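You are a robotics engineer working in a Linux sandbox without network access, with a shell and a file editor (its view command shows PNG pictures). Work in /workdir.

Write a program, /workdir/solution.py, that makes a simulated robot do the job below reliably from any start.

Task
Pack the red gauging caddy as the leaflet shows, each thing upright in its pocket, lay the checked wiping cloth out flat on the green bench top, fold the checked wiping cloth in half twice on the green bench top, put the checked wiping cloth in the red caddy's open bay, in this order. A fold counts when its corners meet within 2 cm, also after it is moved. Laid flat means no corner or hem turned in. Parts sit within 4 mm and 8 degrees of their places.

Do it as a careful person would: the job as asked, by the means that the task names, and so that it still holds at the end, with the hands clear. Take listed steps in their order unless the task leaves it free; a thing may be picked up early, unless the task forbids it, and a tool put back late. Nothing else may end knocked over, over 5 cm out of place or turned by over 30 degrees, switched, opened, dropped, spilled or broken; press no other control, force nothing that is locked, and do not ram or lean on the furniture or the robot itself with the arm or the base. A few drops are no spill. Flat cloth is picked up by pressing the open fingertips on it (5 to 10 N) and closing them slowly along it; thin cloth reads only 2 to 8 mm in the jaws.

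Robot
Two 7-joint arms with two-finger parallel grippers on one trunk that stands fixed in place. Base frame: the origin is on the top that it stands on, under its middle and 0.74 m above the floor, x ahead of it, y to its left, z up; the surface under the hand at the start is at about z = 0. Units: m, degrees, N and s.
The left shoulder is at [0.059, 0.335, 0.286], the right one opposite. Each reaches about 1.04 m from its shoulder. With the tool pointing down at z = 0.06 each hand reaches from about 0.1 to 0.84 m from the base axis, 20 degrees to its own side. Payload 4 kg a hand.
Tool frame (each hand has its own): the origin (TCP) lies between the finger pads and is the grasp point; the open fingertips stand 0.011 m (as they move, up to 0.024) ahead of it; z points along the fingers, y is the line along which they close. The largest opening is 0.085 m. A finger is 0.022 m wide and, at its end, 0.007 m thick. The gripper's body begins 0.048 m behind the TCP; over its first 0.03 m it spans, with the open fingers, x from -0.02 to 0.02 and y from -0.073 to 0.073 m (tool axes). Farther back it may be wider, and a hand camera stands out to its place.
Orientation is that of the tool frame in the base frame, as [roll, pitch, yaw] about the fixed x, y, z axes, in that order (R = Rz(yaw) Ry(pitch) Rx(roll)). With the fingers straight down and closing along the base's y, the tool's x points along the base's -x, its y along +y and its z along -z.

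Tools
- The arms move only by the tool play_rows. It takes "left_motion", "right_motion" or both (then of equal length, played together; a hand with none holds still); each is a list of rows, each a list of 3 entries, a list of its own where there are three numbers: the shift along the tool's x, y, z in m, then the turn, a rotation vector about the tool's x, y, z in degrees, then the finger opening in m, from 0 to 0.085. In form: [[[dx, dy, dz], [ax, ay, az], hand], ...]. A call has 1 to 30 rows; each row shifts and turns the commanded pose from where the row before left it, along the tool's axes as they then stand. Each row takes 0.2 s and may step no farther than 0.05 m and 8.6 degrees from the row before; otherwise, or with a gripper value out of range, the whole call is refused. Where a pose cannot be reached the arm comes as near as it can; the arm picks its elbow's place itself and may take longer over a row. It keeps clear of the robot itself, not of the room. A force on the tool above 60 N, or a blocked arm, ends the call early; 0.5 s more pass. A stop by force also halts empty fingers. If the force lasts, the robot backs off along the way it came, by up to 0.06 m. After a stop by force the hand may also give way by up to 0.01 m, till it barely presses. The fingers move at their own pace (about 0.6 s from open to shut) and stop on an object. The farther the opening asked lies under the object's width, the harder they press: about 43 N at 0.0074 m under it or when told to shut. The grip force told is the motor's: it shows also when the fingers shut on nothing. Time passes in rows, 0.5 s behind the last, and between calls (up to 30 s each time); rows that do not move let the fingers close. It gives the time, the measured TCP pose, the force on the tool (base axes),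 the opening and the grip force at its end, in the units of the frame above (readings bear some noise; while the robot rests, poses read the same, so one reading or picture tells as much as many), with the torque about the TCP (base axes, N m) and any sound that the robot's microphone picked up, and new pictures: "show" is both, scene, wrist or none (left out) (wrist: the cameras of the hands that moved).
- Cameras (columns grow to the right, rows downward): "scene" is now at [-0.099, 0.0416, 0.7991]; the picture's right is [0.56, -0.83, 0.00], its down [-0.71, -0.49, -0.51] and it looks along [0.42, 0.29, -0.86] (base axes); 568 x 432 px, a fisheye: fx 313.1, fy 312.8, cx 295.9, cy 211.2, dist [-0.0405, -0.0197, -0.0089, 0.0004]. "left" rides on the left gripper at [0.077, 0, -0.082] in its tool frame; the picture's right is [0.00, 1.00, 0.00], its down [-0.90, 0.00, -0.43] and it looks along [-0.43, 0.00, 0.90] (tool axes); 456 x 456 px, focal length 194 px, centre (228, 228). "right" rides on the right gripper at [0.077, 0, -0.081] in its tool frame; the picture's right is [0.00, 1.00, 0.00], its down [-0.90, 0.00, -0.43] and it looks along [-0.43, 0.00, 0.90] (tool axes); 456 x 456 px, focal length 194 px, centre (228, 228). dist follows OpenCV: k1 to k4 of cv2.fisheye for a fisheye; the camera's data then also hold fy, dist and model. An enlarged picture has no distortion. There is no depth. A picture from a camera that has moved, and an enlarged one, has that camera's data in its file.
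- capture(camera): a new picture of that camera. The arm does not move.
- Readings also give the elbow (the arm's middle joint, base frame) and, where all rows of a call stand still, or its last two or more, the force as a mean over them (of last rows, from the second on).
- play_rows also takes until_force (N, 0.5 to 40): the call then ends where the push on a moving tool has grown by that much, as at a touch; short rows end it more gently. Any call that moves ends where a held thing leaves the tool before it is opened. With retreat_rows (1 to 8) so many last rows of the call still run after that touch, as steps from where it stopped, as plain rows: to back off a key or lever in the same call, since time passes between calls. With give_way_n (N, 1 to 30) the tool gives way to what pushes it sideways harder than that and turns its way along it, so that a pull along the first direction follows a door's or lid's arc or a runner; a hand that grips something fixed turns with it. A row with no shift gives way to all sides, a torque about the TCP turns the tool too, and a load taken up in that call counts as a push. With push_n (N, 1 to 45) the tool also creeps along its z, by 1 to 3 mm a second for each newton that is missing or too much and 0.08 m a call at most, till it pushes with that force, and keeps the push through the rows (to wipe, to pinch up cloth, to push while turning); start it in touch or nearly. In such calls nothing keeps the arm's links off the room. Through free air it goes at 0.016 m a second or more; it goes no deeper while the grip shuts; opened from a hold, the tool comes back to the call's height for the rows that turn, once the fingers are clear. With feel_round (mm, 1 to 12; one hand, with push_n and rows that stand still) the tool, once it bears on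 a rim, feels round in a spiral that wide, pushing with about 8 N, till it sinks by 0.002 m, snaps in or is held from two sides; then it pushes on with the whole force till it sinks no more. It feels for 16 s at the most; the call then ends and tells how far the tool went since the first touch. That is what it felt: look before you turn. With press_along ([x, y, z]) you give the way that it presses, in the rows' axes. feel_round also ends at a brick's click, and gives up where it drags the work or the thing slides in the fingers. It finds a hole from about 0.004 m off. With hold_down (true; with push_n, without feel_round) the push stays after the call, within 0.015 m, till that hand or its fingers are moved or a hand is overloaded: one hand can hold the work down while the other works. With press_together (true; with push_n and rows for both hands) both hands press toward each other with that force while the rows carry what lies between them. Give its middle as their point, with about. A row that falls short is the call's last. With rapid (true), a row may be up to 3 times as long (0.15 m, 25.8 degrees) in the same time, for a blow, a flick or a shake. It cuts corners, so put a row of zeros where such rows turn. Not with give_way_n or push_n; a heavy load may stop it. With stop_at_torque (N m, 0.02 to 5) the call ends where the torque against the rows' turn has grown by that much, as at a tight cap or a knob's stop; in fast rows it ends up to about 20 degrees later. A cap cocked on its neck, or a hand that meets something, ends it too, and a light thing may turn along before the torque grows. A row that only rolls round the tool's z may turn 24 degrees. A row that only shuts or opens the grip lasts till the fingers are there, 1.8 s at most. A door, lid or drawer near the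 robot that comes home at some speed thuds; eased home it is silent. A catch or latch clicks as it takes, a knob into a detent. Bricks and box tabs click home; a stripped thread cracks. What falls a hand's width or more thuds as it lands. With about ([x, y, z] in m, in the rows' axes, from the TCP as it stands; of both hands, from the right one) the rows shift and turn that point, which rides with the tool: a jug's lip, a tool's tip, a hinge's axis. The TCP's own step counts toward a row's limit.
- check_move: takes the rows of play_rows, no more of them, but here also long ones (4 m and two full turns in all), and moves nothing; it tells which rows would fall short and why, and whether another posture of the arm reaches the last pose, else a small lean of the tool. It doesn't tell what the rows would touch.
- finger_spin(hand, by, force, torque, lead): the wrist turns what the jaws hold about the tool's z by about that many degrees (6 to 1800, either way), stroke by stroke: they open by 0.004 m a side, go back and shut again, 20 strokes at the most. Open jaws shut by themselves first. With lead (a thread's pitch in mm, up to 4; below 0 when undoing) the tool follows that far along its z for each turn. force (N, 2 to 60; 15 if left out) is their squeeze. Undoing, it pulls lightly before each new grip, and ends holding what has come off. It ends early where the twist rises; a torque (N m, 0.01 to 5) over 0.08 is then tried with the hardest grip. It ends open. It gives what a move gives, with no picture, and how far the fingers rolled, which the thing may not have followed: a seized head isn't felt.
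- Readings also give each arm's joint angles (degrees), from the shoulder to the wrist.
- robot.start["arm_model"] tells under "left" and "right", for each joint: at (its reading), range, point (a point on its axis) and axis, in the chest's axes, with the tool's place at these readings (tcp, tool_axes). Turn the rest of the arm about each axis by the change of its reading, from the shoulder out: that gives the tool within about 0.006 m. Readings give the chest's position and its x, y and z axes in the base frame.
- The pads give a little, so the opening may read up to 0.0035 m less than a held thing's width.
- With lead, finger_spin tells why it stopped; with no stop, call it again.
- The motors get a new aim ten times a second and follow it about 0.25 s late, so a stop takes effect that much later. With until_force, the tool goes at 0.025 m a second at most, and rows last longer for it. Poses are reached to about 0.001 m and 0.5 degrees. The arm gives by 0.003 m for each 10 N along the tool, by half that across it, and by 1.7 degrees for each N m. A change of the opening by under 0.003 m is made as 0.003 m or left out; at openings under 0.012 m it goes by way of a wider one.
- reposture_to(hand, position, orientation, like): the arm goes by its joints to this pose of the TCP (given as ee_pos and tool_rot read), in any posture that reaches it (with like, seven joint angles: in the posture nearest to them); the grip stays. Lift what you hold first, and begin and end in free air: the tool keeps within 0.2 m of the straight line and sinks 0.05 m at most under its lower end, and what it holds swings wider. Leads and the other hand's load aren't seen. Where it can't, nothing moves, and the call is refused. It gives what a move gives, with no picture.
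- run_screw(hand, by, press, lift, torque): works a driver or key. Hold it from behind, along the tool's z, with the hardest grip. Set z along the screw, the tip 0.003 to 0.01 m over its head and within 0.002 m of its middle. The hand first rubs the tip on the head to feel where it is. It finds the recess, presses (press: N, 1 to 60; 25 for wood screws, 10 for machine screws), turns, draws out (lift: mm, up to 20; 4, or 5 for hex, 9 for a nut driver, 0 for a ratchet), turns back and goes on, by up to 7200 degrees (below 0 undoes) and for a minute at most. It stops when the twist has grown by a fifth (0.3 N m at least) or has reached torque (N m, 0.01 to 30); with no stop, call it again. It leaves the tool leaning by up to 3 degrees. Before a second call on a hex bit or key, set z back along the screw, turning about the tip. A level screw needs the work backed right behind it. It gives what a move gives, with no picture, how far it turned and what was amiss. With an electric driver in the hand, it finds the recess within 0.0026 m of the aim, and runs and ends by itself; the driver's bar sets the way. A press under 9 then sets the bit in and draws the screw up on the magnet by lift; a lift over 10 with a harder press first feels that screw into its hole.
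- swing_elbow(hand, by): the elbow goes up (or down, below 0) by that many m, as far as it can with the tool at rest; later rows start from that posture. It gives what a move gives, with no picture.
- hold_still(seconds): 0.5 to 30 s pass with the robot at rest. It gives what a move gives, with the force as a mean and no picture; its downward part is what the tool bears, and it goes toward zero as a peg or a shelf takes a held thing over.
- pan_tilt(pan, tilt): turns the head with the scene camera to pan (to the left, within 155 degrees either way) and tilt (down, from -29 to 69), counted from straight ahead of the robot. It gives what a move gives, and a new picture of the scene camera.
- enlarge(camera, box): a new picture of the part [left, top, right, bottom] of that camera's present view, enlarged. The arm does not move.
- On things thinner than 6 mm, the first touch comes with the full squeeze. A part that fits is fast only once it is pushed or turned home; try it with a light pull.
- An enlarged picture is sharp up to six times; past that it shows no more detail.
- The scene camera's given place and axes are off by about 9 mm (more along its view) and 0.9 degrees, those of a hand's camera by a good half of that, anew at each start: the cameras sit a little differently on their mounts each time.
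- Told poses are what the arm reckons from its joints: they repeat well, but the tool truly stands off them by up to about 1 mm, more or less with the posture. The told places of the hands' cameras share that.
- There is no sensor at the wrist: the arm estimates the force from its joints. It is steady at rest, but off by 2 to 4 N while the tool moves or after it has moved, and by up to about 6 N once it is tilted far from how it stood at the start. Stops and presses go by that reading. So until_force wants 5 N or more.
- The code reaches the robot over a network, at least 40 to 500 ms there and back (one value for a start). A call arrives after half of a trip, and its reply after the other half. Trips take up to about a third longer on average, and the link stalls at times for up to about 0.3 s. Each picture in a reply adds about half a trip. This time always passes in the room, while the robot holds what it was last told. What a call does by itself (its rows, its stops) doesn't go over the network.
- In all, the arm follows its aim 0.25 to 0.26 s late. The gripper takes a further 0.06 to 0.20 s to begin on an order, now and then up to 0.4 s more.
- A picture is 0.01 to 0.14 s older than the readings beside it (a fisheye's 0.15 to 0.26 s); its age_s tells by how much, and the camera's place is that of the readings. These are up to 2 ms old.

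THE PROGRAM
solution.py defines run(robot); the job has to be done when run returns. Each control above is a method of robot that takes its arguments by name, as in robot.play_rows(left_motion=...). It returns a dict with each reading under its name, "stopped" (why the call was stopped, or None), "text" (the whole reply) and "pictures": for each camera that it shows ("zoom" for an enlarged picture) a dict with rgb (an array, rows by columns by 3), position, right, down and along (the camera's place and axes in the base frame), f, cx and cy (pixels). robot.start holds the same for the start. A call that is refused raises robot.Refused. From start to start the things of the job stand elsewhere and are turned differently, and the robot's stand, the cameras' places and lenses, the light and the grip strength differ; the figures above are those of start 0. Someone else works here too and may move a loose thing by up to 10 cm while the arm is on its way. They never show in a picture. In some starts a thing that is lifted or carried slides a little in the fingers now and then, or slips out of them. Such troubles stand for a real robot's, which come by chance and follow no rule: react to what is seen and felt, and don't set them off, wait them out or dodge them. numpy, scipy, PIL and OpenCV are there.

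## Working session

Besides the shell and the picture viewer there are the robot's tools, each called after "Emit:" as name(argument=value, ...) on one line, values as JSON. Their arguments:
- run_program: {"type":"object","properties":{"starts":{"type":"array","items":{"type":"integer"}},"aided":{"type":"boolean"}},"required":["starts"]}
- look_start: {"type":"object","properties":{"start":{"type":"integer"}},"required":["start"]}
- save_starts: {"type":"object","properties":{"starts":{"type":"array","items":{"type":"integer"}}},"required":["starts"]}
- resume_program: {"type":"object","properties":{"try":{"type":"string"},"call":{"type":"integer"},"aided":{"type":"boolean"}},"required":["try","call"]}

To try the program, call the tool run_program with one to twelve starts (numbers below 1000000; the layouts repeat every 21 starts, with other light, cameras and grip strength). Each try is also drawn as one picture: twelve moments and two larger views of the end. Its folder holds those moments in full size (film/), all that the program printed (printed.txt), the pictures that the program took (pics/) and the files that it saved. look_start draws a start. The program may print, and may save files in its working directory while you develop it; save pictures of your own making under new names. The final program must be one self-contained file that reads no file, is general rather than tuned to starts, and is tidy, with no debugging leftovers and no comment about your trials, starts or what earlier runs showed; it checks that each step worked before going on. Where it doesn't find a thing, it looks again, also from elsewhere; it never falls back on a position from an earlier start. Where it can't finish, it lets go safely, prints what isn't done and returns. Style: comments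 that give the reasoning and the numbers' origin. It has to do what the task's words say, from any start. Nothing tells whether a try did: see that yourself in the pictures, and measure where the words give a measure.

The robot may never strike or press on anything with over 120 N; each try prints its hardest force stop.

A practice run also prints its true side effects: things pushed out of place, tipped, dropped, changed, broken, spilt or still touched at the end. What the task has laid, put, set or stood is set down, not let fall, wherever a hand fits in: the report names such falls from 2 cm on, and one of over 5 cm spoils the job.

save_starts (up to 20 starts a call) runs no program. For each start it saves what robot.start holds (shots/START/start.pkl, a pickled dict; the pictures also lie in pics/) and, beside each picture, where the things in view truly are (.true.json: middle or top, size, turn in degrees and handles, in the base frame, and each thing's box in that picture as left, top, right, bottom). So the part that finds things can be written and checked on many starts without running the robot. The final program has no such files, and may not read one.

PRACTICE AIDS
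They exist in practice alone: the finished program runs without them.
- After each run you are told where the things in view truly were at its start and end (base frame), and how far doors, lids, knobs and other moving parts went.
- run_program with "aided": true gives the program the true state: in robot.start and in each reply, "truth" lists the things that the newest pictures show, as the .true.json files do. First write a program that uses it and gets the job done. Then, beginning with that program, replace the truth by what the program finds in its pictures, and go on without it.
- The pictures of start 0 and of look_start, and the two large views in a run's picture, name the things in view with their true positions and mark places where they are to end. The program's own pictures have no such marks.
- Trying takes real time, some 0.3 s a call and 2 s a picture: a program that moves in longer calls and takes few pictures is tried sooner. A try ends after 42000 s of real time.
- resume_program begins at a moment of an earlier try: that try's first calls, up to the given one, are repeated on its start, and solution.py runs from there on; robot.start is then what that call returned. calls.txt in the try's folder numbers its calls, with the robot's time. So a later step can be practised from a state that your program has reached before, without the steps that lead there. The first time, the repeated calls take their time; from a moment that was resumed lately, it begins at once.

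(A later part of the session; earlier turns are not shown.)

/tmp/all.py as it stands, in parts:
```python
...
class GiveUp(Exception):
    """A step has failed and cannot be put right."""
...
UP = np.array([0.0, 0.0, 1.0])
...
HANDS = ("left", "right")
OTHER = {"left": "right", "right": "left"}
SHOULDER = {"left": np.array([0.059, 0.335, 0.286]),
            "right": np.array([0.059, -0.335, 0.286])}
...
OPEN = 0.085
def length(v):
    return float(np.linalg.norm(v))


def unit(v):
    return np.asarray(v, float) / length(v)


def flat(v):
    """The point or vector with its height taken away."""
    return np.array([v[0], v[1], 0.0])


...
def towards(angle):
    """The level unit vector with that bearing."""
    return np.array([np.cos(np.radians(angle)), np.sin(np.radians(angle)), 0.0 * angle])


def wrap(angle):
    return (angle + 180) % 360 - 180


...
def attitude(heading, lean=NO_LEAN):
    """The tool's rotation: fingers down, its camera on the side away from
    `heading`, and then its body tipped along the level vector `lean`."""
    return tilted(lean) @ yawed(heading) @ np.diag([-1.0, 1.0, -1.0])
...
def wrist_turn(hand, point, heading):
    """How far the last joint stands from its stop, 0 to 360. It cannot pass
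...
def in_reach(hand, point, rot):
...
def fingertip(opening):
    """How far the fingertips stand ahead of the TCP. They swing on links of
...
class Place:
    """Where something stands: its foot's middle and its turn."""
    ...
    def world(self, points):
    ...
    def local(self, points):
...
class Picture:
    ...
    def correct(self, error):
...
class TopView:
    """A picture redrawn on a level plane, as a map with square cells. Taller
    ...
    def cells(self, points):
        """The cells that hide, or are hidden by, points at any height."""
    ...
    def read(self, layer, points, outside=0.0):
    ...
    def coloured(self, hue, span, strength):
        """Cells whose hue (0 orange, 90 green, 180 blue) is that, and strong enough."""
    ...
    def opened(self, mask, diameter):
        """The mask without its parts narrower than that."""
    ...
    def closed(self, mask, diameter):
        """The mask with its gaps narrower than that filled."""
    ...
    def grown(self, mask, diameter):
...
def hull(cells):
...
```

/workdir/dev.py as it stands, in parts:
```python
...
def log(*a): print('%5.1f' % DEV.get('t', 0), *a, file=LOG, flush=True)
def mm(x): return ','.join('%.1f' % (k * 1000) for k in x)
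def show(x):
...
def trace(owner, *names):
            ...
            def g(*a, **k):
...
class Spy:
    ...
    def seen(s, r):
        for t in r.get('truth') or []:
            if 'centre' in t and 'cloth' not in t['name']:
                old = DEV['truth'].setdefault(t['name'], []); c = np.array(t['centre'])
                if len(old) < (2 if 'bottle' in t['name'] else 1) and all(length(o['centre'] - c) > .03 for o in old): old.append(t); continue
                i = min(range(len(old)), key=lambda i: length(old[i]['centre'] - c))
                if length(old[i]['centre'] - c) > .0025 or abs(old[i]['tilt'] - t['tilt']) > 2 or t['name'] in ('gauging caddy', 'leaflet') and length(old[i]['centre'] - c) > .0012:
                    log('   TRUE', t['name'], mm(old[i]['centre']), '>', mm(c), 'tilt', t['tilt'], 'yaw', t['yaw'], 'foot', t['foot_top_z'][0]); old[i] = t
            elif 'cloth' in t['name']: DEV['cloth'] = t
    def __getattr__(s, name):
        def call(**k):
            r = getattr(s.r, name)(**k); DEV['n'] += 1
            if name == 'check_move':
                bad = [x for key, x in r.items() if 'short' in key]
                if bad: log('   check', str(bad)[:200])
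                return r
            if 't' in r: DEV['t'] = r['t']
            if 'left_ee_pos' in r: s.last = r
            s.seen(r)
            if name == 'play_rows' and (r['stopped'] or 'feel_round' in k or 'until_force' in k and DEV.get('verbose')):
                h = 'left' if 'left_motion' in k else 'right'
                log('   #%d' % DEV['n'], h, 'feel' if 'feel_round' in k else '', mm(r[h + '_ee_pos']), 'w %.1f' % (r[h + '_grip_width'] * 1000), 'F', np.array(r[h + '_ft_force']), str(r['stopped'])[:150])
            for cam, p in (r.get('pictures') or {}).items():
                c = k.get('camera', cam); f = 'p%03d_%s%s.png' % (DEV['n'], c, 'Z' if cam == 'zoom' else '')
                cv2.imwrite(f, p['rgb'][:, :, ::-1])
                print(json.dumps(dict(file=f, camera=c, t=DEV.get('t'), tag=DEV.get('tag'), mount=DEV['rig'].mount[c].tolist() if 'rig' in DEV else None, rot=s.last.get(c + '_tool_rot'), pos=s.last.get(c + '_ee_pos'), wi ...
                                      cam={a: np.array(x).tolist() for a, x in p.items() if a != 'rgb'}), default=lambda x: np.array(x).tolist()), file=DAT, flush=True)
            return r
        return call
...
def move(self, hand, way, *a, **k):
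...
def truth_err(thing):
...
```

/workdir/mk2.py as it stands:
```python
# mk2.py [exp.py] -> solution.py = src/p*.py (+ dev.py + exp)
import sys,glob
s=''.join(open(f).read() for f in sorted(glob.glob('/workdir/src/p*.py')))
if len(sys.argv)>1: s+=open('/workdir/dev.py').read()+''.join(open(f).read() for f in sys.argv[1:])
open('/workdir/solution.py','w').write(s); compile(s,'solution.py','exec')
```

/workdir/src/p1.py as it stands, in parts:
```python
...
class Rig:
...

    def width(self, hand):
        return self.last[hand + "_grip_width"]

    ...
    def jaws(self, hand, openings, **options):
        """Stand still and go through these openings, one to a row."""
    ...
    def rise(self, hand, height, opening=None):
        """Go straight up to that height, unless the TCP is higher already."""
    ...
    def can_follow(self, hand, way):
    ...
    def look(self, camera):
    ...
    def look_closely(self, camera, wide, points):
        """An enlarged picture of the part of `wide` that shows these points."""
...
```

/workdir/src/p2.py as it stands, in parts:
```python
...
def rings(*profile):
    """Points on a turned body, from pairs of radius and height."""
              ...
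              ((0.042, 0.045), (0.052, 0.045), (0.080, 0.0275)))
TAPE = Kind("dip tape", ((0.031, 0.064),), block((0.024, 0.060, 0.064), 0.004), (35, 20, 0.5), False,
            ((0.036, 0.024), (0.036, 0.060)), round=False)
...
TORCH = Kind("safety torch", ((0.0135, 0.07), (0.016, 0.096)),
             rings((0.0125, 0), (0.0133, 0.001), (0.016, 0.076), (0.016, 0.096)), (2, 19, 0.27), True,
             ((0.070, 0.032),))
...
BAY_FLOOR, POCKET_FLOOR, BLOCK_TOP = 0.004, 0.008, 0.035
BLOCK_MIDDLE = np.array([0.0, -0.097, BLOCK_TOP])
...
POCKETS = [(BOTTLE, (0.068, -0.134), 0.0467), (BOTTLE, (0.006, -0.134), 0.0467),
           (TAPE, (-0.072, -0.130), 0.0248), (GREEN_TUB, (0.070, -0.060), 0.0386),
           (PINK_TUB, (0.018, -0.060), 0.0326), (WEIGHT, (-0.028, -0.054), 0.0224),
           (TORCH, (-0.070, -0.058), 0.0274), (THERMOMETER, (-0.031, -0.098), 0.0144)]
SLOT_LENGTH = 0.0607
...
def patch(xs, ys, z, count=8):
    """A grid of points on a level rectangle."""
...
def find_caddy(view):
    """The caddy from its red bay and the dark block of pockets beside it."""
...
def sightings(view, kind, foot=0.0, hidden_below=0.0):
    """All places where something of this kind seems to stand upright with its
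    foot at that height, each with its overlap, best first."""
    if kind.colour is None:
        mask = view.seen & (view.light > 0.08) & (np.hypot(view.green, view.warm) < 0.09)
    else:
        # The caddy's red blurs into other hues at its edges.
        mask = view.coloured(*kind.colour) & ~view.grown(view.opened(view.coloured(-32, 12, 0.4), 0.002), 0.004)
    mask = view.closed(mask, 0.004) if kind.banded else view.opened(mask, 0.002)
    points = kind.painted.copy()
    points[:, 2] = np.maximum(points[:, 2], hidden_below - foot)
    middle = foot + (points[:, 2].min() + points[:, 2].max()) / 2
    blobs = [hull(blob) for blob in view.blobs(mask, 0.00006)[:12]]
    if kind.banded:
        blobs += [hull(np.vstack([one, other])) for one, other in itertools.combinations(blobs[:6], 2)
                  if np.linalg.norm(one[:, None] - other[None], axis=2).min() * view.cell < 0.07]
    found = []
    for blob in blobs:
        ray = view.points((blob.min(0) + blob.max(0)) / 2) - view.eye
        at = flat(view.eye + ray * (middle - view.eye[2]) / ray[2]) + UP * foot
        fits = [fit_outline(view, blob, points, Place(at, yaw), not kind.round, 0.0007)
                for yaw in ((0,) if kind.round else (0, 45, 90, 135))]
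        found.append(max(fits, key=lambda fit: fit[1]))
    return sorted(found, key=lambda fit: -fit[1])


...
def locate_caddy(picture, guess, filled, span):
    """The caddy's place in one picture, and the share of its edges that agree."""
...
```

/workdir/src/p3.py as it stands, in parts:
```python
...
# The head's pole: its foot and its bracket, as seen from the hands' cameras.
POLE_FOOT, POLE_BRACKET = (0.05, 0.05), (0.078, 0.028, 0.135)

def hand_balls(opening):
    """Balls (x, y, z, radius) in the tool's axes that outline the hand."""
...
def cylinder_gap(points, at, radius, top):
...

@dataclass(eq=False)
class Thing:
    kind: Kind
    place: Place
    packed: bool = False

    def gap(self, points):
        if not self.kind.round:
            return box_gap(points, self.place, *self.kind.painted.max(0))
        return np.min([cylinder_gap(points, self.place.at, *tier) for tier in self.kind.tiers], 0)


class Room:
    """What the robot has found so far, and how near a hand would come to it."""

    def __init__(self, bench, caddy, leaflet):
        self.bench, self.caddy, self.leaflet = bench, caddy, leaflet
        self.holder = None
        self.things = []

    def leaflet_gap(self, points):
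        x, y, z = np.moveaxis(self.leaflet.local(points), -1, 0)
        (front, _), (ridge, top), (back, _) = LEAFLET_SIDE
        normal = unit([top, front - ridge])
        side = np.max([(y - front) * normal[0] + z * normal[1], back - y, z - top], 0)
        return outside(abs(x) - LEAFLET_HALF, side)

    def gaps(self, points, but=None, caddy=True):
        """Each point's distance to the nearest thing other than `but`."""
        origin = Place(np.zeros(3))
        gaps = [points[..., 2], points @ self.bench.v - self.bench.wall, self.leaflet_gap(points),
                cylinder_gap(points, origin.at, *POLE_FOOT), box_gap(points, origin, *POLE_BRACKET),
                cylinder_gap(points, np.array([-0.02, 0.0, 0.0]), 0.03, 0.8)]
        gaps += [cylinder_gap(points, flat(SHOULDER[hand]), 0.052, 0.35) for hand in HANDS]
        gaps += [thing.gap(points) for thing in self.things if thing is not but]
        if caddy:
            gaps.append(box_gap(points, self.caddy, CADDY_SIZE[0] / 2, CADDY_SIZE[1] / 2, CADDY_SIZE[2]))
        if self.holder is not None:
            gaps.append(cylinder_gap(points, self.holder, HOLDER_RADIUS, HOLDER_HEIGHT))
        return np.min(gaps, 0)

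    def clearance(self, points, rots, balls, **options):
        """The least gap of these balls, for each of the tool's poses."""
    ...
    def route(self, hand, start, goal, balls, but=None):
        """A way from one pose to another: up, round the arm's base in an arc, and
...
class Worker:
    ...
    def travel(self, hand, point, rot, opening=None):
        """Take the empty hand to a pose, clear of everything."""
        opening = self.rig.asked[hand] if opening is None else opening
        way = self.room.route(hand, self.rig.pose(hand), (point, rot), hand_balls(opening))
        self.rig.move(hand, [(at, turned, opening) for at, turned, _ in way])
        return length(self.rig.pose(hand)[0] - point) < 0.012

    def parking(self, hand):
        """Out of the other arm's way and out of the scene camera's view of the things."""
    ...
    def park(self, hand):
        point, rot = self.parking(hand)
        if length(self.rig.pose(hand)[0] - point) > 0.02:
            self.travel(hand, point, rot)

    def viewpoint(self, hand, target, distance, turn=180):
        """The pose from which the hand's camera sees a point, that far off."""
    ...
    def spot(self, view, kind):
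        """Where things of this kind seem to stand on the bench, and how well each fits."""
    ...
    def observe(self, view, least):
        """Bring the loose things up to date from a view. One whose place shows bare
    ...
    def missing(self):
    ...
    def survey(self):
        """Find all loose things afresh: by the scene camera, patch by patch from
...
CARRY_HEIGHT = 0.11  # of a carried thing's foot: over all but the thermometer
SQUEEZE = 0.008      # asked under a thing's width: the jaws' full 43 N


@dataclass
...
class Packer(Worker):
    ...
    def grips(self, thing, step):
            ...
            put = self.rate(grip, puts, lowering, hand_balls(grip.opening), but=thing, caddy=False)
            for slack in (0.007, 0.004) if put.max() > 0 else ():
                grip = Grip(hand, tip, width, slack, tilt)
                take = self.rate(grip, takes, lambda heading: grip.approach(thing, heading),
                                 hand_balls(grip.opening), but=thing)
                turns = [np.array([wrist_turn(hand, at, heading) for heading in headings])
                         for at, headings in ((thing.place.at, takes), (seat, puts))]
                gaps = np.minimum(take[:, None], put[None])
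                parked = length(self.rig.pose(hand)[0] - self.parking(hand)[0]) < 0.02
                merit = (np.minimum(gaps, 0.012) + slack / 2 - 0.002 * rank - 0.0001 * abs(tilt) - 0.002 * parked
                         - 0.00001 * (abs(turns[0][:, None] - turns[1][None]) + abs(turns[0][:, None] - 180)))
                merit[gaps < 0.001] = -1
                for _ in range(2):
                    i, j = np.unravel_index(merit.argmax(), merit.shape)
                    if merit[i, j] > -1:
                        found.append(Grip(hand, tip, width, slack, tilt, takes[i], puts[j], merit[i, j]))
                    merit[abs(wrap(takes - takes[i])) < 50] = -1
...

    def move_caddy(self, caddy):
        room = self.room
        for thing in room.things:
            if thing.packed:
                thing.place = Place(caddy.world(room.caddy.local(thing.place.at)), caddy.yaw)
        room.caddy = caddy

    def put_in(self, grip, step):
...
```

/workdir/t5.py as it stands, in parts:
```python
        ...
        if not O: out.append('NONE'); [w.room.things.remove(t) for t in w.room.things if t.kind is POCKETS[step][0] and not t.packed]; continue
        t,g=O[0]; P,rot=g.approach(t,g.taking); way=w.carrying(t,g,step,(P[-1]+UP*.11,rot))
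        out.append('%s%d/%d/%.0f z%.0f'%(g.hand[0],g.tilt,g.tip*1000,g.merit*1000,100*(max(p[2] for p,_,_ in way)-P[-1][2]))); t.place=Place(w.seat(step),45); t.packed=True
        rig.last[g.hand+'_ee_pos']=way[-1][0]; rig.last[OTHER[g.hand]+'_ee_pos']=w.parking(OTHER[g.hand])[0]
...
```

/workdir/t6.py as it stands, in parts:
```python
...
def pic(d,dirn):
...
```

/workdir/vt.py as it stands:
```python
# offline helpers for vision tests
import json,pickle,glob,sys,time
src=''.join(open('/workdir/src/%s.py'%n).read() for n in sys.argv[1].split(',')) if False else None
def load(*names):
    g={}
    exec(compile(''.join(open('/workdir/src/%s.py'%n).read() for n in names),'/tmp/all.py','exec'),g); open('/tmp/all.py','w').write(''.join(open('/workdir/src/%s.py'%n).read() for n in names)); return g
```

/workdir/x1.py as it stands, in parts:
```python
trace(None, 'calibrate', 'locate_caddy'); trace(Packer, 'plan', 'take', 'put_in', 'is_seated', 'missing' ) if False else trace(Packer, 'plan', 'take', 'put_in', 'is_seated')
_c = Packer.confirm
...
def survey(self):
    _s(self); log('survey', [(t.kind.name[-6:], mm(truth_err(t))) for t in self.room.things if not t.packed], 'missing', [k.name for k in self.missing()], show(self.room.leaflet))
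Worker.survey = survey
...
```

```bash
cd /workdir; cat > /tmp/d.py <<'E'
import sys; sys.path.insert(0,'/workdir')
from t6 import *
import t6
out=[]
for s,f,c in (('59','p030_sceneZ.png',(.13,-.12)),('58','p030_sceneZ.png',(.24,-.16)),('68','p030_sceneZ.png',(.14,-.03)),('66','p029_sceneZ.png',(.04,.15))):
    dirn='runs/026_start'+s; D=[json.loads(l) for l in open(dirn+'/data.jsonl')]; d=[d for d in D if d['file']==f][0]; w=[x for x in D if x['file']=='p028_scene.png'][0]
    p=pic(d,dirn); p.carrier=pic(w,dirn).carrier; p.correct(np.array(d['mount']))
    v=TopView(p,np.array([*c,0]),.1,.001)
    m=[v.coloured(*TORCH.colour), v.grown(v.opened(v.coloured(-32,12,.4),.002),.004), (v.light>.08)&(np.hypot(v.green,v.warm)<.09)]
    out.append(np.vstack([v.rgb[...,::-1],np.dstack(m[::-1])*255.]))
cv2.imwrite('/tmp/a.png',cv2.resize(np.hstack(out),None,fx=1.6,fy=1.6))
E
python /tmp/d.py
```

```text
[ WARN:0@0.437] global loadsave.cpp:1063 imwrite_ Unsupported depth image for selected encoder is fallbacked to CV_8U.
```

View /tmp/a.png

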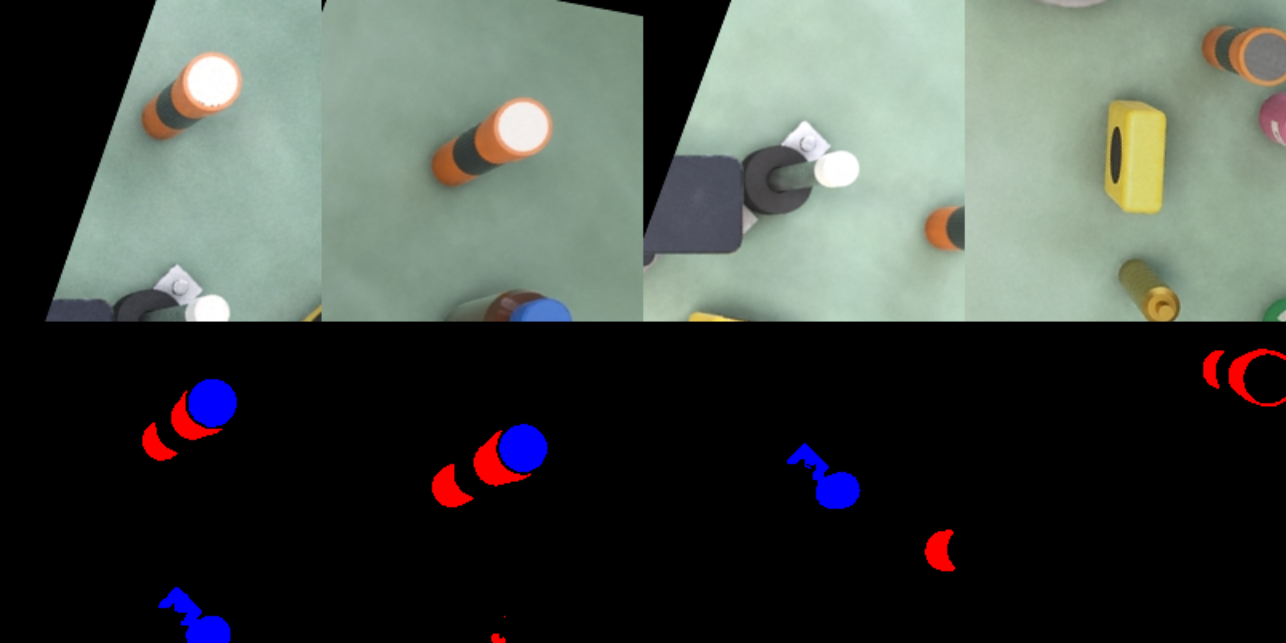

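```bash
cd /workdir; python - <<'E'
s=open('src/p2.py').read()
a=s.index("    if kind.colour is None:\n        mask"); b=s.index("        ray = view.points((blob.min")
s=s[:a]+'''    white = view.opened(view.seen & (view.light > 0.08) & (np.hypot(view.green, view.warm) < 0.09), 0.012)
    if kind.colour is None:
        mask = white
    else:
        # The caddy's red blurs into other hues at its edges.
        mask = view.coloured(*kind.colour) & ~view.grown(view.opened(view.coloured(-32, 12, 0.4), 0.002), 0.004)
        mask = view.closed(mask, 0.004) if kind.banded else view.opened(mask, 0.002)

    def joined(pairs, gap):
        return [hull(np.vstack([one, other])) for one, other in pairs
                if np.linalg.norm(one[:, None] - other[None], axis=2).min() * view.cell < gap]

    blobs = [hull(blob) for blob in view.blobs(mask, 0.00006)[:12]]
    if kind.banded:
        blobs += joined(itertools.combinations(blobs[:6], 2), 0.07)
    if kind is TORCH:
        # Its lens may glare so that the thin rim round it is lost.
        blobs += joined(itertools.product(blobs, view.blobs(white, 0.0003)[:6]), 0.008)
    points = kind.painted.copy()
    points[:, 2] = np.maximum(points[:, 2], hidden_below - foot)
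    middle = foot + (points[:, 2].min() + points[:, 2].max()) / 2
    found = []
    for blob in blobs:
'''+s[b:]
s=s.replace("(35, 20, 0.5)","(35, 20, 0.36)")
open('src/p2.py','w').write(s)
E
time python t6.py > /tmp/o.txt; tail -20 /tmp/o.txt
```

```text
miss 59 p030_sceneZ.png safety torch ['0.55', '0.23']
miss 59 p177_sceneZ.png safety torch ['0.55', '0.23']
Counter({('H', 'ok'): 326, ('S', 'ok'): 170, ('HZ', 'ok'): 76, ('S', 'miss'): 2})
real	0m59.482s
user	0m59.464s
sys	0m0.971s
```

```bash
cd /workdir; sed -i 's/view.blobs(white, 0.0003)\[:6\]/view.blobs(white, 0.0003)[:20]/' src/p2.py; grep -h locate_caddy runs/026_*/log.txt | sed -E 's/.*\) ([0-9]) 0.015.*\) ([0-9.]+)\]/\1 \2/' | sort -k1,1n -k2,2n | awk '{a[$1]=a[$1]" "substr($2,1,4)} END{for(k in a) print k,a[k]}' | sort
cat > /tmp/d.py <<'E'
import sys,re; sys.path.insert(0,'/workdir')
from t6 import *
ims=[]
for dirn in sorted(glob.glob('runs/026_*')):
    D=[json.loads(l) for l in open(dirn+'/data.jsonl')]; out=[]
    for l in open(dirn+'/log.txt'):
        m=re.match(r' *([\d.]+) is_seated (\w+) (\d)',l)
        if not m: continue
        d=[d for d in D if abs(d['t']-float(m[1]))<.06 and 'Z' in d['file']][-1]; step=int(m[3]); kind=POCKETS[step][0]
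        cad=[t for x in D if x['t']<=d['t'] for t in x['truth'] or [] if t['name']=='gauging caddy'][-1]
        seat=Place(flat(cad['centre']),cad['yaw']+180).world(flat(POCKETS[step][1])+UP*.008)
        v=TopView(pic(d,dirn),seat,.13,.0005,BLOCK_TOP); S=[(s,length(p.at-seat)) for p,s in sightings(v,kind,.008,BLOCK_TOP) if length(p.at-seat)<.02][:1]
        out.append('%d:%s'%(step,'%.2f/%.0f'%(S[0][0],S[0][1]*1000) if S else '--'))
        if not S or S[0][0]<.6 or S[0][1]>.004: ims.append(dirn+'/'+d['file'])
    print(dirn[-2:],*out)
print(*ims[:8],file=open('/tmp/l.txt','w'))
E
python /tmp/d.py; python mm.py /tmp/a.png 4 330 $(cat /tmp/l.txt)
```

```text
0  0.40 0.41 0.43 0.43 0.45 0.46 0.49 0.49 0.52 0.52 0.59 0.64
1  0.55 0.58 0.58 0.60 0.60 0.63 0.65 0.66 0.67 0.68 0.68 0.71
2  0.07 0.56 0.56 0.60 0.61 0.61 0.65 0.66 0.67 0.69
3  0.36 0.37 0.43 0.64 0.68 0.71 0.75 0.78 0.79
4  0.32 0.34 0.37 0.38 0.38 0.39 0.41 0.48 0.54
5  0.35 0.36 0.37 0.38 0.43 0.45 0.45 0.52 0.52
6  0.41 0.48 0.49 0.50 0.58 0.68
7  0.51 0.54 0.55 0.59 0.66 0.78
57 0:0.97/1 1:0.93/2
58 0:0.98/0 1:0.97/1
59 0:0.97/2 1:0.97/3 2:0.97/3 3:0.94/1 4:0.93/1 5:0.90/1
60 0:0.96/1 1:0.96/1 2:0.97/2 3:0.95/1 4:0.93/1 5:0.89/2 6:0.77/6 7:0.96/1
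61 0:0.97/1 1:0.95/1 2:0.97/1 3:0.95/2 4:0.95/1 5:0.87/2 6:0.96/1 7:0.95/1
62 0:0.98/1 1:0.97/1 2:0.98/2 3:0.93/1 4:0.95/1 5:0.91/1 6:0.97/0 7:0.96/2
63 0:0.97/0 1:0.95/0 2:0.97/0 3:0.97/0 4:0.88/1 5:0.93/0 6:0.98/0 7:0.97/1
64 0:0.96/1 1:0.95/2
65 0:0.96/1 1:0.81/0 2:0.97/1 3:0.93/1 4:0.95/1 5:0.81/1 6:0.97/0 7:0.96/0
66 0:0.97/0 1:0.96/1 2:0.97/1 3:0.93/1 4:0.94/1 5:0.92/1 6:0.98/1 7:0.93/1
67 0:0.96/0 1:0.95/1 2:0.98/1 3:0.95/0 4:0.96/1 5:0.83/1
68 0:0.98/1 1:0.67/2 2:0.98/1 3:0.97/1 4:0.93/2 5:0.76/3
```

View /tmp/a.png

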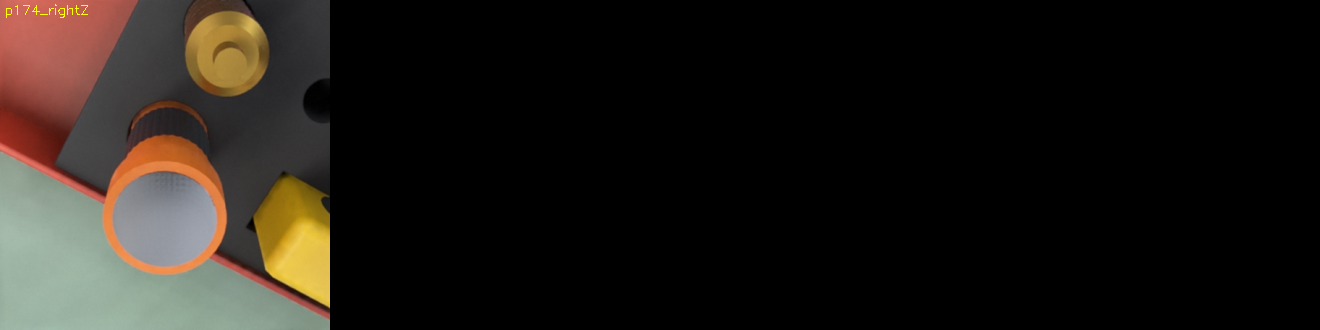

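```bash
cd /workdir; python - <<'E'
s=open('src/p3.py').read()
a=s.index("@dataclass\nclass Grip"); 
s=s[:a]+'''@dataclass
class Grip:
    """How a thing is taken and put in. The tool leans the same way at both ends,
    about its closing line, so the pads stay upright and so does the thing."""
    hand: str
    tip: float      # height of the fingertips over the thing's foot
    width: float
    slack: float    # room on each side of the thing on the way down
    tilt: float
    taking: float = 0.0
    putting: float = 0.0
    merit: float = 0.0

    @property
    def opening(self):
        return self.width + 2 * self.slack

    def resembles(self, other):
        return (self.hand, self.tilt) == (other.hand, other.tilt) and abs(wrap(self.taking - other.taking)) < 40

    def pose(self, foot, heading):
        """The thing's axis crosses the pads' middle line 0.01 from their tips."""
        rot = attitude(heading, towards(heading) * self.tilt)
        height = self.tip - 0.01 * rot[2, 2] + 0.011 * abs(rot[2, 0])
        return foot + UP * height + rot[:, 2] * (0.01 - fingertip(self.width)), rot

    def approach(self, thing, heading):
        """The TCP's places for the last look, just over the thing, and at the grip."""
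        point, rot = self.pose(thing.place.at, heading)
        over = point + UP * (thing.kind.height + 0.01 - self.tip)
        back = (max(0.125, thing.kind.height + 0.045) - self.tip) / rot[2, 2]
        return [point + rot[:, 2] * back, over, point], rot

    def loaded_balls(self, kind):
        """The hand's balls with those of the thing that it holds."""
        point, rot = self.pose(np.zeros(3), 0)
        radius = kind.tiers[0][0]
        load = np.vstack([rings((radius, z))[::3] for z in np.linspace(0, kind.height, 4)])
        return np.vstack([hand_balls(self.width), np.column_stack([(load - point) @ rot, np.zeros(len(load))])])


def crowding(hand, point):
    """How far the straight arm to a point comes within 0.15 of the head's pole."""
    start, line = flat(SHOULDER[hand]), flat(point - SHOULDER[hand])
    nearest = start + line * np.clip((POLE_AXIS - start) @ line / (line @ line), 0, 1)
    return max(0.0, 0.15 - length(nearest - POLE_AXIS))


class Packer(Worker):
    """Puts the things into their pockets, in the leaflet's order."""

    def seat(self, step):
        """Where the foot of that step's thing belongs."""
        return self.room.caddy.world(flat(POCKETS[step][1]) + UP * POCKET_FLOOR)

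    def rate(self, grip, headings, stations, balls, **options):
        """The clearance at each heading, or -1 where the arm cannot follow."""
        ways = [stations(heading) for heading in headings]
        rots = np.array([rot for _, rot in ways])
        gaps = np.min([self.room.clearance(points, rots, balls, **options)
                       for points in zip(*[points for points, _ in ways])], 0)
        fine = [all(in_reach(grip.hand, point, rot) and 30 < wrist_turn(grip.hand, point, heading) < 330
                    for point in points) for (points, rot), heading in zip(ways, headings)]
        return np.where(fine, gaps, -1.0)

    def taking_gaps(self, thing, grip, headings):
        return self.rate(grip, headings, lambda heading: grip.approach(thing, heading),
                         hand_balls(grip.opening), but=thing)

    def grips(self, thing, step):
        """The ways to move a thing to its pocket. Clearance counts up to 0.012;
        beyond that an upright hand, a free arm and short moves decide."""
        kind, seat, found = thing.kind, self.seat(step), []
        for hand, (rank, (tip, width)), tilt in itertools.product(HANDS, enumerate(kind.grips), TILTS):
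            grip = Grip(hand, tip, width, 0.004, tilt)
            takes = puts = np.arange(0.0, 360.0, 15.0)
            if not kind.round:
                square = np.array([90, 270] if width < SLOT_LENGTH / 2 else [0, 180])
                takes, puts = thing.place.yaw + square, self.room.caddy.yaw + square

            def lowering(heading):
                point, rot = grip.pose(seat, heading)
                return [point + UP * CARRY_HEIGHT, point], rot

            # The fingertips end just over the block by design, so it is left out.
            put = self.rate(grip, puts, lowering, hand_balls(grip.opening), but=thing, caddy=False)
            turns = [np.array([wrist_turn(hand, at, heading) for heading in headings])
                     for at, headings in ((thing.place.at, takes), (seat, puts))]
            parked = length(self.rig.pose(hand)[0] - self.parking(hand)[0]) < 0.02
            cost = (0.002 * rank + 0.0001 * abs(tilt) + 0.002 * parked + 0.1 * crowding(hand, thing.place.at)
                    + 0.00001 * (abs(turns[0][:, None] - turns[1][None]) + abs(turns[0][:, None] - 180)))
            for slack in (0.007, 0.004) if put.max() > 0 else ():
                gaps = np.minimum(self.taking_gaps(thing, Grip(hand, tip, width, slack, tilt), takes)[:, None], put)
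                merit = np.where(gaps > 0.001, np.minimum(gaps, 0.012) + slack / 2 - cost, -1)
                for _ in range(2):
                    i, j = np.unravel_index(merit.argmax(), merit.shape)
                    if merit[i, j] > -1:
                        found.append(Grip(hand, tip, width, slack, tilt, takes[i], puts[j], merit[i, j]))
                    merit[abs(wrap(takes - takes[i])) < 50] = -1
        return found

    def carrying(self, thing, grip, start, foot, heading):
        """The way from a pose to where the held thing hangs over a place."""
        goal = grip.pose(flat(foot) + UP * CARRY_HEIGHT, heading)
        return self.room.route(grip.hand, start, goal, grip.loaded_balls(thing.kind), but=thing)

    def arm_agrees(self, thing, grip, step):
        """Whether the robot confirms the whole move, with 0.012 to spare toward its trunk."""
        rig, seat = self.rig, self.seat(step)
        points, rot = grip.approach(thing, grip.taking)
        lifted = points[-1] + UP * CARRY_HEIGHT
        way = self.room.route(grip.hand, rig.pose(grip.hand), (points[0], rot), hand_balls(OPEN))[::2]
        way += [(point, rot, None) for point in points + [lifted + unit(flat(POLE_AXIS - lifted)) * 0.012]]
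        way += self.carrying(thing, grip, (lifted, rot), seat, grip.putting)[::2]
        return rig.can_follow(grip.hand, way + [(*grip.pose(seat, grip.putting), None)])

    def plan(self, step, failed):
        """The thing and the best grip for a step, unlike those that have failed."""
        options = [(thing, grip) for thing in self.room.things
                   if thing.kind is POCKETS[step][0] and not thing.packed for grip in self.grips(thing, step)]
        options.sort(key=lambda option: -option[1].merit)
        refused = list(failed)
        for hand in dict.fromkeys(grip.hand for _, grip in options):
            self.park(OTHER[hand])
            for thing, grip in options:
                if grip.hand == hand and not any(map(grip.resembles, refused)):
                    if self.arm_agrees(thing, grip, step):
                        return thing, grip
                    refused.append(grip)
        return None, None

    def confirm(self, thing, grip):
        """Look down from the hand: update the things around, and measure this one."""
        rig = self.rig
        wide = rig.look(grip.hand)
        view = TopView(wide, thing.place.at, 0.22, 0.001)
        self.observe(view, 0.8)
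        if thing in self.room.things:
            close = rig.look_closely(grip.hand, wide, thing.place.world(rings((0.04, 0), (0.03, thing.kind.height))))
            middle = view.points(view.cells(thing.place.at + UP * thing.kind.height * 0.7))
            for place, share in self.spot(TopView(close, middle, 0.11, 0.0004), thing.kind):
                if share > 0.68 and length(place.at - thing.place.at) < 0.02:
                    thing.place = place
                    if not thing.kind.round:
                        grip.taking += wrap(4 * (place.yaw - grip.taking)) / 4
                    return True
        return False

    def holds(self, grip):
        """The pads give by up to 0.0035; empty jaws would close by the whole squeeze."""
        return -0.005 < self.rig.width(grip.hand) - grip.width < 0.003

    def take(self, thing, grip):
        rig, hand = self.rig, grip.hand
        (_, over, point), rot = grip.approach(thing, grip.taking)
        rig.move(hand, [(over + UP * 0.01, rot, grip.opening), (over, rot, None), (over, rot, None)])
        rig.move(hand, [(point, rot, None)], step=0.02, until_force=6.0)
        if rig.is_at(hand, point, 0.004):
            rig.jaws(hand, [grip.width + 0.003, grip.width - SQUEEZE, grip.width - SQUEEZE])
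            if self.holds(grip):
                rig.move(hand, [(point + UP * 0.03, rot, None), (point + UP * CARRY_HEIGHT, rot, None)], step=0.025)
                return True
            rig.jaws(hand, [grip.opening] * 3)
        rig.rise(hand, over[2] + 0.03)
        return False

    def carry(self, thing, grip, foot, heading):
        """Bring the held thing over a place. A slide in the fingers may stop the
        move as a slip does; the jaws' width tells which it was."""
        rig, hand = self.rig, grip.hand
        for _ in range(3):
            if not self.holds(grip):
                return False
            way = self.carrying(thing, grip, rig.pose(hand), foot, heading)
            if not rig.move(hand, way, step=0.04):
                return self.holds(grip) and rig.is_at(hand, way[-1][0], 0.01)
        return False

    def see_caddy(self, hand, span):
        """Measure the caddy's place anew from where the hand is; False if it is not there."""
        rig, room = self.rig, self.room
        around = room.caddy.world(BLOCK_MIDDLE + patch((-0.1, 0.1), (-0.08, 0.08), 0, 2))
        filled = sum(thing.packed for thing in room.things)
        caddy, agreeing = locate_caddy(rig.look_closely(hand, rig.look(hand), around), room.caddy, filled, span)
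        # One picture is good to about 0.0015, so a smaller shift is no news.
        if agreeing > 0.25 and length(caddy.world(BLOCK_MIDDLE) - room.caddy.world(BLOCK_MIDDLE)) > 0.002:
            room.move_caddy(caddy)
        return agreeing > 0.25

    def find_again(self):
        """After a mishap: the caddy and every loose thing, afresh."""
        room = self.room
        for hand in HANDS:
            self.park(hand)
        caddy = find_caddy(TopView(self.rig.look("scene"), room.caddy.at, 0.4, 0.0025))
        if caddy and length(caddy.world(BLOCK_MIDDLE) - room.caddy.world(BLOCK_MIDDLE)) > 0.015:
            room.move_caddy(caddy)
            self.travel("left", *self.viewpoint("left", caddy.world(BLOCK_MIDDLE), 0.27), OPEN)
            self.see_caddy("left", 0.03)
        self.survey()

    def put_in(self, grip, step):
        """Lower the thing until it bears. The pockets have under 0.0005 of play, so
        where it lands on the rim the hand feels for the hole."""
        rig, hand = self.rig, grip.hand
        point, rot = grip.pose(self.seat(step), grip.putting)
        depth = BLOCK_TOP - POCKET_FLOOR

        def is_in():
            return rig.pose(hand)[0][2] - point[2] < depth / 2

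        rig.move(hand, [(point + UP * (depth + 0.02), rot, None)], step=0.025)
        rig.move(hand, [(point - UP * 0.005, rot, None)], step=0.02, until_force=6.0)
        for spiral in (4, 8):
            if not is_in() and self.holds(grip):
                rig.jaws(hand, [rig.asked[hand]] * 3, push_n=12, feel_round=spiral,
                         press_along=(rot.T @ -UP).tolist())
        return is_in()

    def let_go(self, grip, kind):
        rig, hand = self.rig, grip.hand
        rig.jaws(hand, [grip.width + 0.008] * 3)
        point, rot = rig.pose(hand)
        clear = point + UP * (kind.height - grip.tip + 0.015)
        rig.move(hand, [(clear, rot, None), (clear + UP * 0.05, rot, OPEN)], step=0.025)

    def put_back(self, thing, grip):
        """Stand a thing that is still held where it was taken, and free the hand."""
        rig, hand = self.rig, grip.hand
        point, rot = grip.pose(thing.place.at, grip.taking)
        rig.rise(hand, point[2] + CARRY_HEIGHT)
        if self.holds(grip):
            self.carry(thing, grip, thing.place.at, grip.taking)
            rig.move(hand, [(point - UP * 0.005, rot, None)], step=0.02, until_force=6.0)
        self.let_go(grip, thing.kind)

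    def is_seated(self, hand, step):
        """Whether the step's thing shows at its pocket's place, sunk to the floor."""
        rig, kind, seat = self.rig, POCKETS[step][0], self.seat(step)
        close = rig.look_closely(hand, rig.look(hand), seat + rings((0.04, 0.03), (0.03, kind.height)))
        return any(share > 0.55 and length(place.at - seat) < 0.008 for place, share
                   in sightings(TopView(close, seat, 0.13, 0.0005, BLOCK_TOP), kind, POCKET_FLOOR, BLOCK_TOP))

    def move_thing(self, thing, grip, step, insist):
        """From over the measured thing to its pocket. False where it must be tried anew."""
        if not self.take(thing, grip):
            return False
        if not (self.carry(thing, grip, self.seat(step), grip.putting)
                and (self.see_caddy(grip.hand, 0.015) or insist) and self.put_in(grip, step)):
            self.put_back(thing, grip)
            return False
        self.let_go(grip, thing.kind)
        thing.place, thing.packed = Place(self.seat(step), self.room.caddy.yaw), True
        for turn in (180, 100, 260):
            if self.is_seated(grip.hand, step):
                return True
            self.travel(grip.hand, *self.viewpoint(grip.hand, thing.place.at, 0.3, turn), OPEN)
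        self.room.things.remove(thing)
        return False

    def pack_step(self, step):
        failed, mishaps = [], 0
        for _ in range(8):
            thing, grip = self.plan(step, failed)
            if thing is None:
                failed = []
                self.find_again()
                continue
            (lookout, _, _), rot = grip.approach(thing, grip.taking)
            self.travel(grip.hand, lookout, rot, OPEN)
            planned = thing.place.at
            if not self.confirm(thing, grip):
                # If it has been moved but is still in view, it is known anew by now.
                if thing in self.room.things:
                    failed.append(grip)
                    self.survey()
            elif length(thing.place.at - planned) < 0.015:
                if self.taking_gaps(thing, grip, [grip.taking])[0] < 0.001 or not self.arm_agrees(thing, grip, step):
                    failed.append(grip)
                elif self.move_thing(thing, grip, step, insist=mishaps > 0):
                    return
                else:
                    mishaps += 1
                    failed += [grip] * (mishaps > 1)
                    self.find_again()
        raise GiveUp("the %s is not in its pocket" % POCKETS[step][0].name)

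    def pack(self):
        self.survey()
        for step in range(len(POCKETS)):
            self.pack_step(step)
'''
s=s.replace("SQUEEZE = 0.008      # asked under a thing's width: the jaws' full 43 N\n","SQUEEZE = 0.008      # asked under a thing's width: the jaws' full 43 N\nTILTS = (0, 15, -15, 28, -28, 40, -40)\n")
s=s.replace("POLE_FOOT, POLE_BRACKET = (0.05, 0.05), (0.078, 0.028, 0.135)","POLE_AXIS = np.array([-0.02, 0.0, 0.0])\nPOLE_FOOT, POLE_BRACKET = (0.05, 0.05), (0.078, 0.028, 0.135)").replace("cylinder_gap(points, np.array([-0.02, 0.0, 0.0]), 0.03, 0.8)","cylinder_gap(points, POLE_AXIS, 0.03, 0.8)")
s=s.replace('''    def leaflet_gap(self''','''    def move_caddy(self, caddy):
        for thing in self.things:
            if thing.packed:
                thing.place = Place(caddy.world(self.caddy.local(thing.place.at)), caddy.yaw)
        self.caddy = caddy

    def leaflet_gap(self''')
s=s.replace("        return length(self.rig.pose(hand)[0] - point) < 0.012\n","        return self.rig.is_at(hand, point, 0.012)\n").replace("        if length(self.rig.pose(hand)[0] - point) > 0.02:\n","        if not self.rig.is_at(hand, point, 0.02):\n")
s=s.replace("parked = length(self.rig.pose(hand)[0] - self.parking(hand)[0]) < 0.02","parked = self.rig.is_at(hand, self.parking(hand)[0], 0.02)")
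open('src/p3.py','w').write(s)
s=open('src/p1.py').read()
s=s.replace('''    def width(self''','''    def is_at(self, hand, point, within):
        return length(self.pose(hand)[0] - point) < within

    def width(self''')
open('src/p1.py','w').write(s)
s=open('t5.py').read().replace("w.carrying(t,g,step,(P[-1]+UP*.11,rot))","w.carrying(t,g,(P[-1]+UP*.11,rot),w.seat(step),g.putting)").replace("g.tip*1000","g.width*1000")
open('t5.py','w').write(s)
s=open('dev.py').read()
a=s.index("        for t in r.get('truth') or []:"); b=s.index("    def __getattr__")
s=s[:a]+'''        used = set()
        for t in r.get('truth') or []:
            if 'centre' in t and 'cloth' not in t['name']:
                old = DEV['truth'].setdefault(t['name'], []); c = np.array(t['centre'])
                if len(old) < (2 if 'bottle' in t['name'] else 1) and all(length(o['centre'] - c) > .03 for o in old): old.append(t); continue
                if 'bottle' in t['name']:
                    allb = [x for x in r['truth'] if x['name'] == t['name']]
                    if len(allb) == 2: DEV['truth'][t['name']] = allb
                    if t['tilt'] > 5: log('   TRUE bottle tilt', t['tilt'], mm(c))
                    continue
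                o = old[0]; d = length(o['centre'] - c)
                if d > .0025 or abs(o['tilt'] - t['tilt']) > 2:
                    if t['foot_top_z'][0] < .004 or t['tilt'] > 3 or t['name'] in ('gauging caddy', 'leaflet'): log('   TRUE', t['name'], mm(o['centre']), '>', mm(c), 'tilt', t['tilt'], 'yaw', t['yaw'], 'foot', t['foot_top_z'][0])
                    old[0] = t
            elif 'cloth' in t['name']: DEV['cloth'] = t
'''+s[b:]
s=s.replace("trace(None, 'calibrate', 'locate_caddy'); trace(Packer, 'plan', 'take', 'put_in', 'is_seated', 'missing' ) if False else trace(Packer, 'plan', 'take', 'put_in', 'is_seated')","trace(Packer, 'plan', 'put_back', 'move_thing', 'find_again')")
s=s.replace("str(r['stopped'])[:150]","str(r['stopped'])[:70]").replace("str(bad)[:200]","str(bad)[:110]")
s=s.replace("log('survey', [(t.kind.name[-6:], mm(truth_err(t))) for t in self.room.things if not t.packed], 'missing', [k.name for k in self.missing()], show(self.room.leaflet))","log('survey worst', mm([max([length(truth_err(t)) for t in self.room.things if not t.packed] + [0])]), 'missing', [k.name for k in self.missing()])")
open('dev.py','w').write(s)
E
python t5.py | cut -c1-170 | awk 'NR%3==1 || /^16/'; python mk2.py x1.py
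```

```text
0 l0/45/15 z14 | l0/45/15 z11 | l-40/24/0 z11 | l0/39/15 z18 | l-15/33/13 z11 | l-28/22/12 z11 | l-15/32/14 z11 | l0/18/13 z11 3.2
4 l0/45/15 z11 | l-15/45/14 z11 | l-28/24/7 z11 | l0/39/15 z18 | l0/33/15 z13 | l-15/22/14 z11 | l-28/32/12 z11 | l0/18/13 z11 3.0
7 l0/45/15 z11 | l0/45/15 z14 | r0/60/11 z11 | l-28/39/8 z11 | l0/33/15 z16 | l-15/22/14 z11 | l-28/32/12 z11 | l0/18/13 z11 2.9
10 l0/45/15 z14 | l0/45/15 z29 | l0/60/13 z11 | l0/39/15 z18 | l-40/33/7 z14 | l-15/22/14 z14 | l-15/32/14 z11 | l0/18/13 z11 2.9
13 l0/45/15 z18 | l-15/45/14 z11 | r0/24/3 z13 | l0/39/13 z13 | l-28/33/11 z13 | l-15/22/14 z11 | l-15/32/14 z11 | l0/18/13 z11 2.9
16 l0/45/15 z11 | l-28/45/12 z11 | l-40/24/6 z11 | l-15/39/13 z13 | l0/33/15 z13 | l-15/22/14 z11 | l-15/32/14 z11 | l0/18/13 z11 2.9
20 l0/45/15 z18 | l0/45/15 z11 | l0/60/13 z11 | l-15/39/14 z13 | l0/33/15 z13 | l-28/22/12 z11 | l-15/32/14 z11 | l0/18/13 z11 2.9
```

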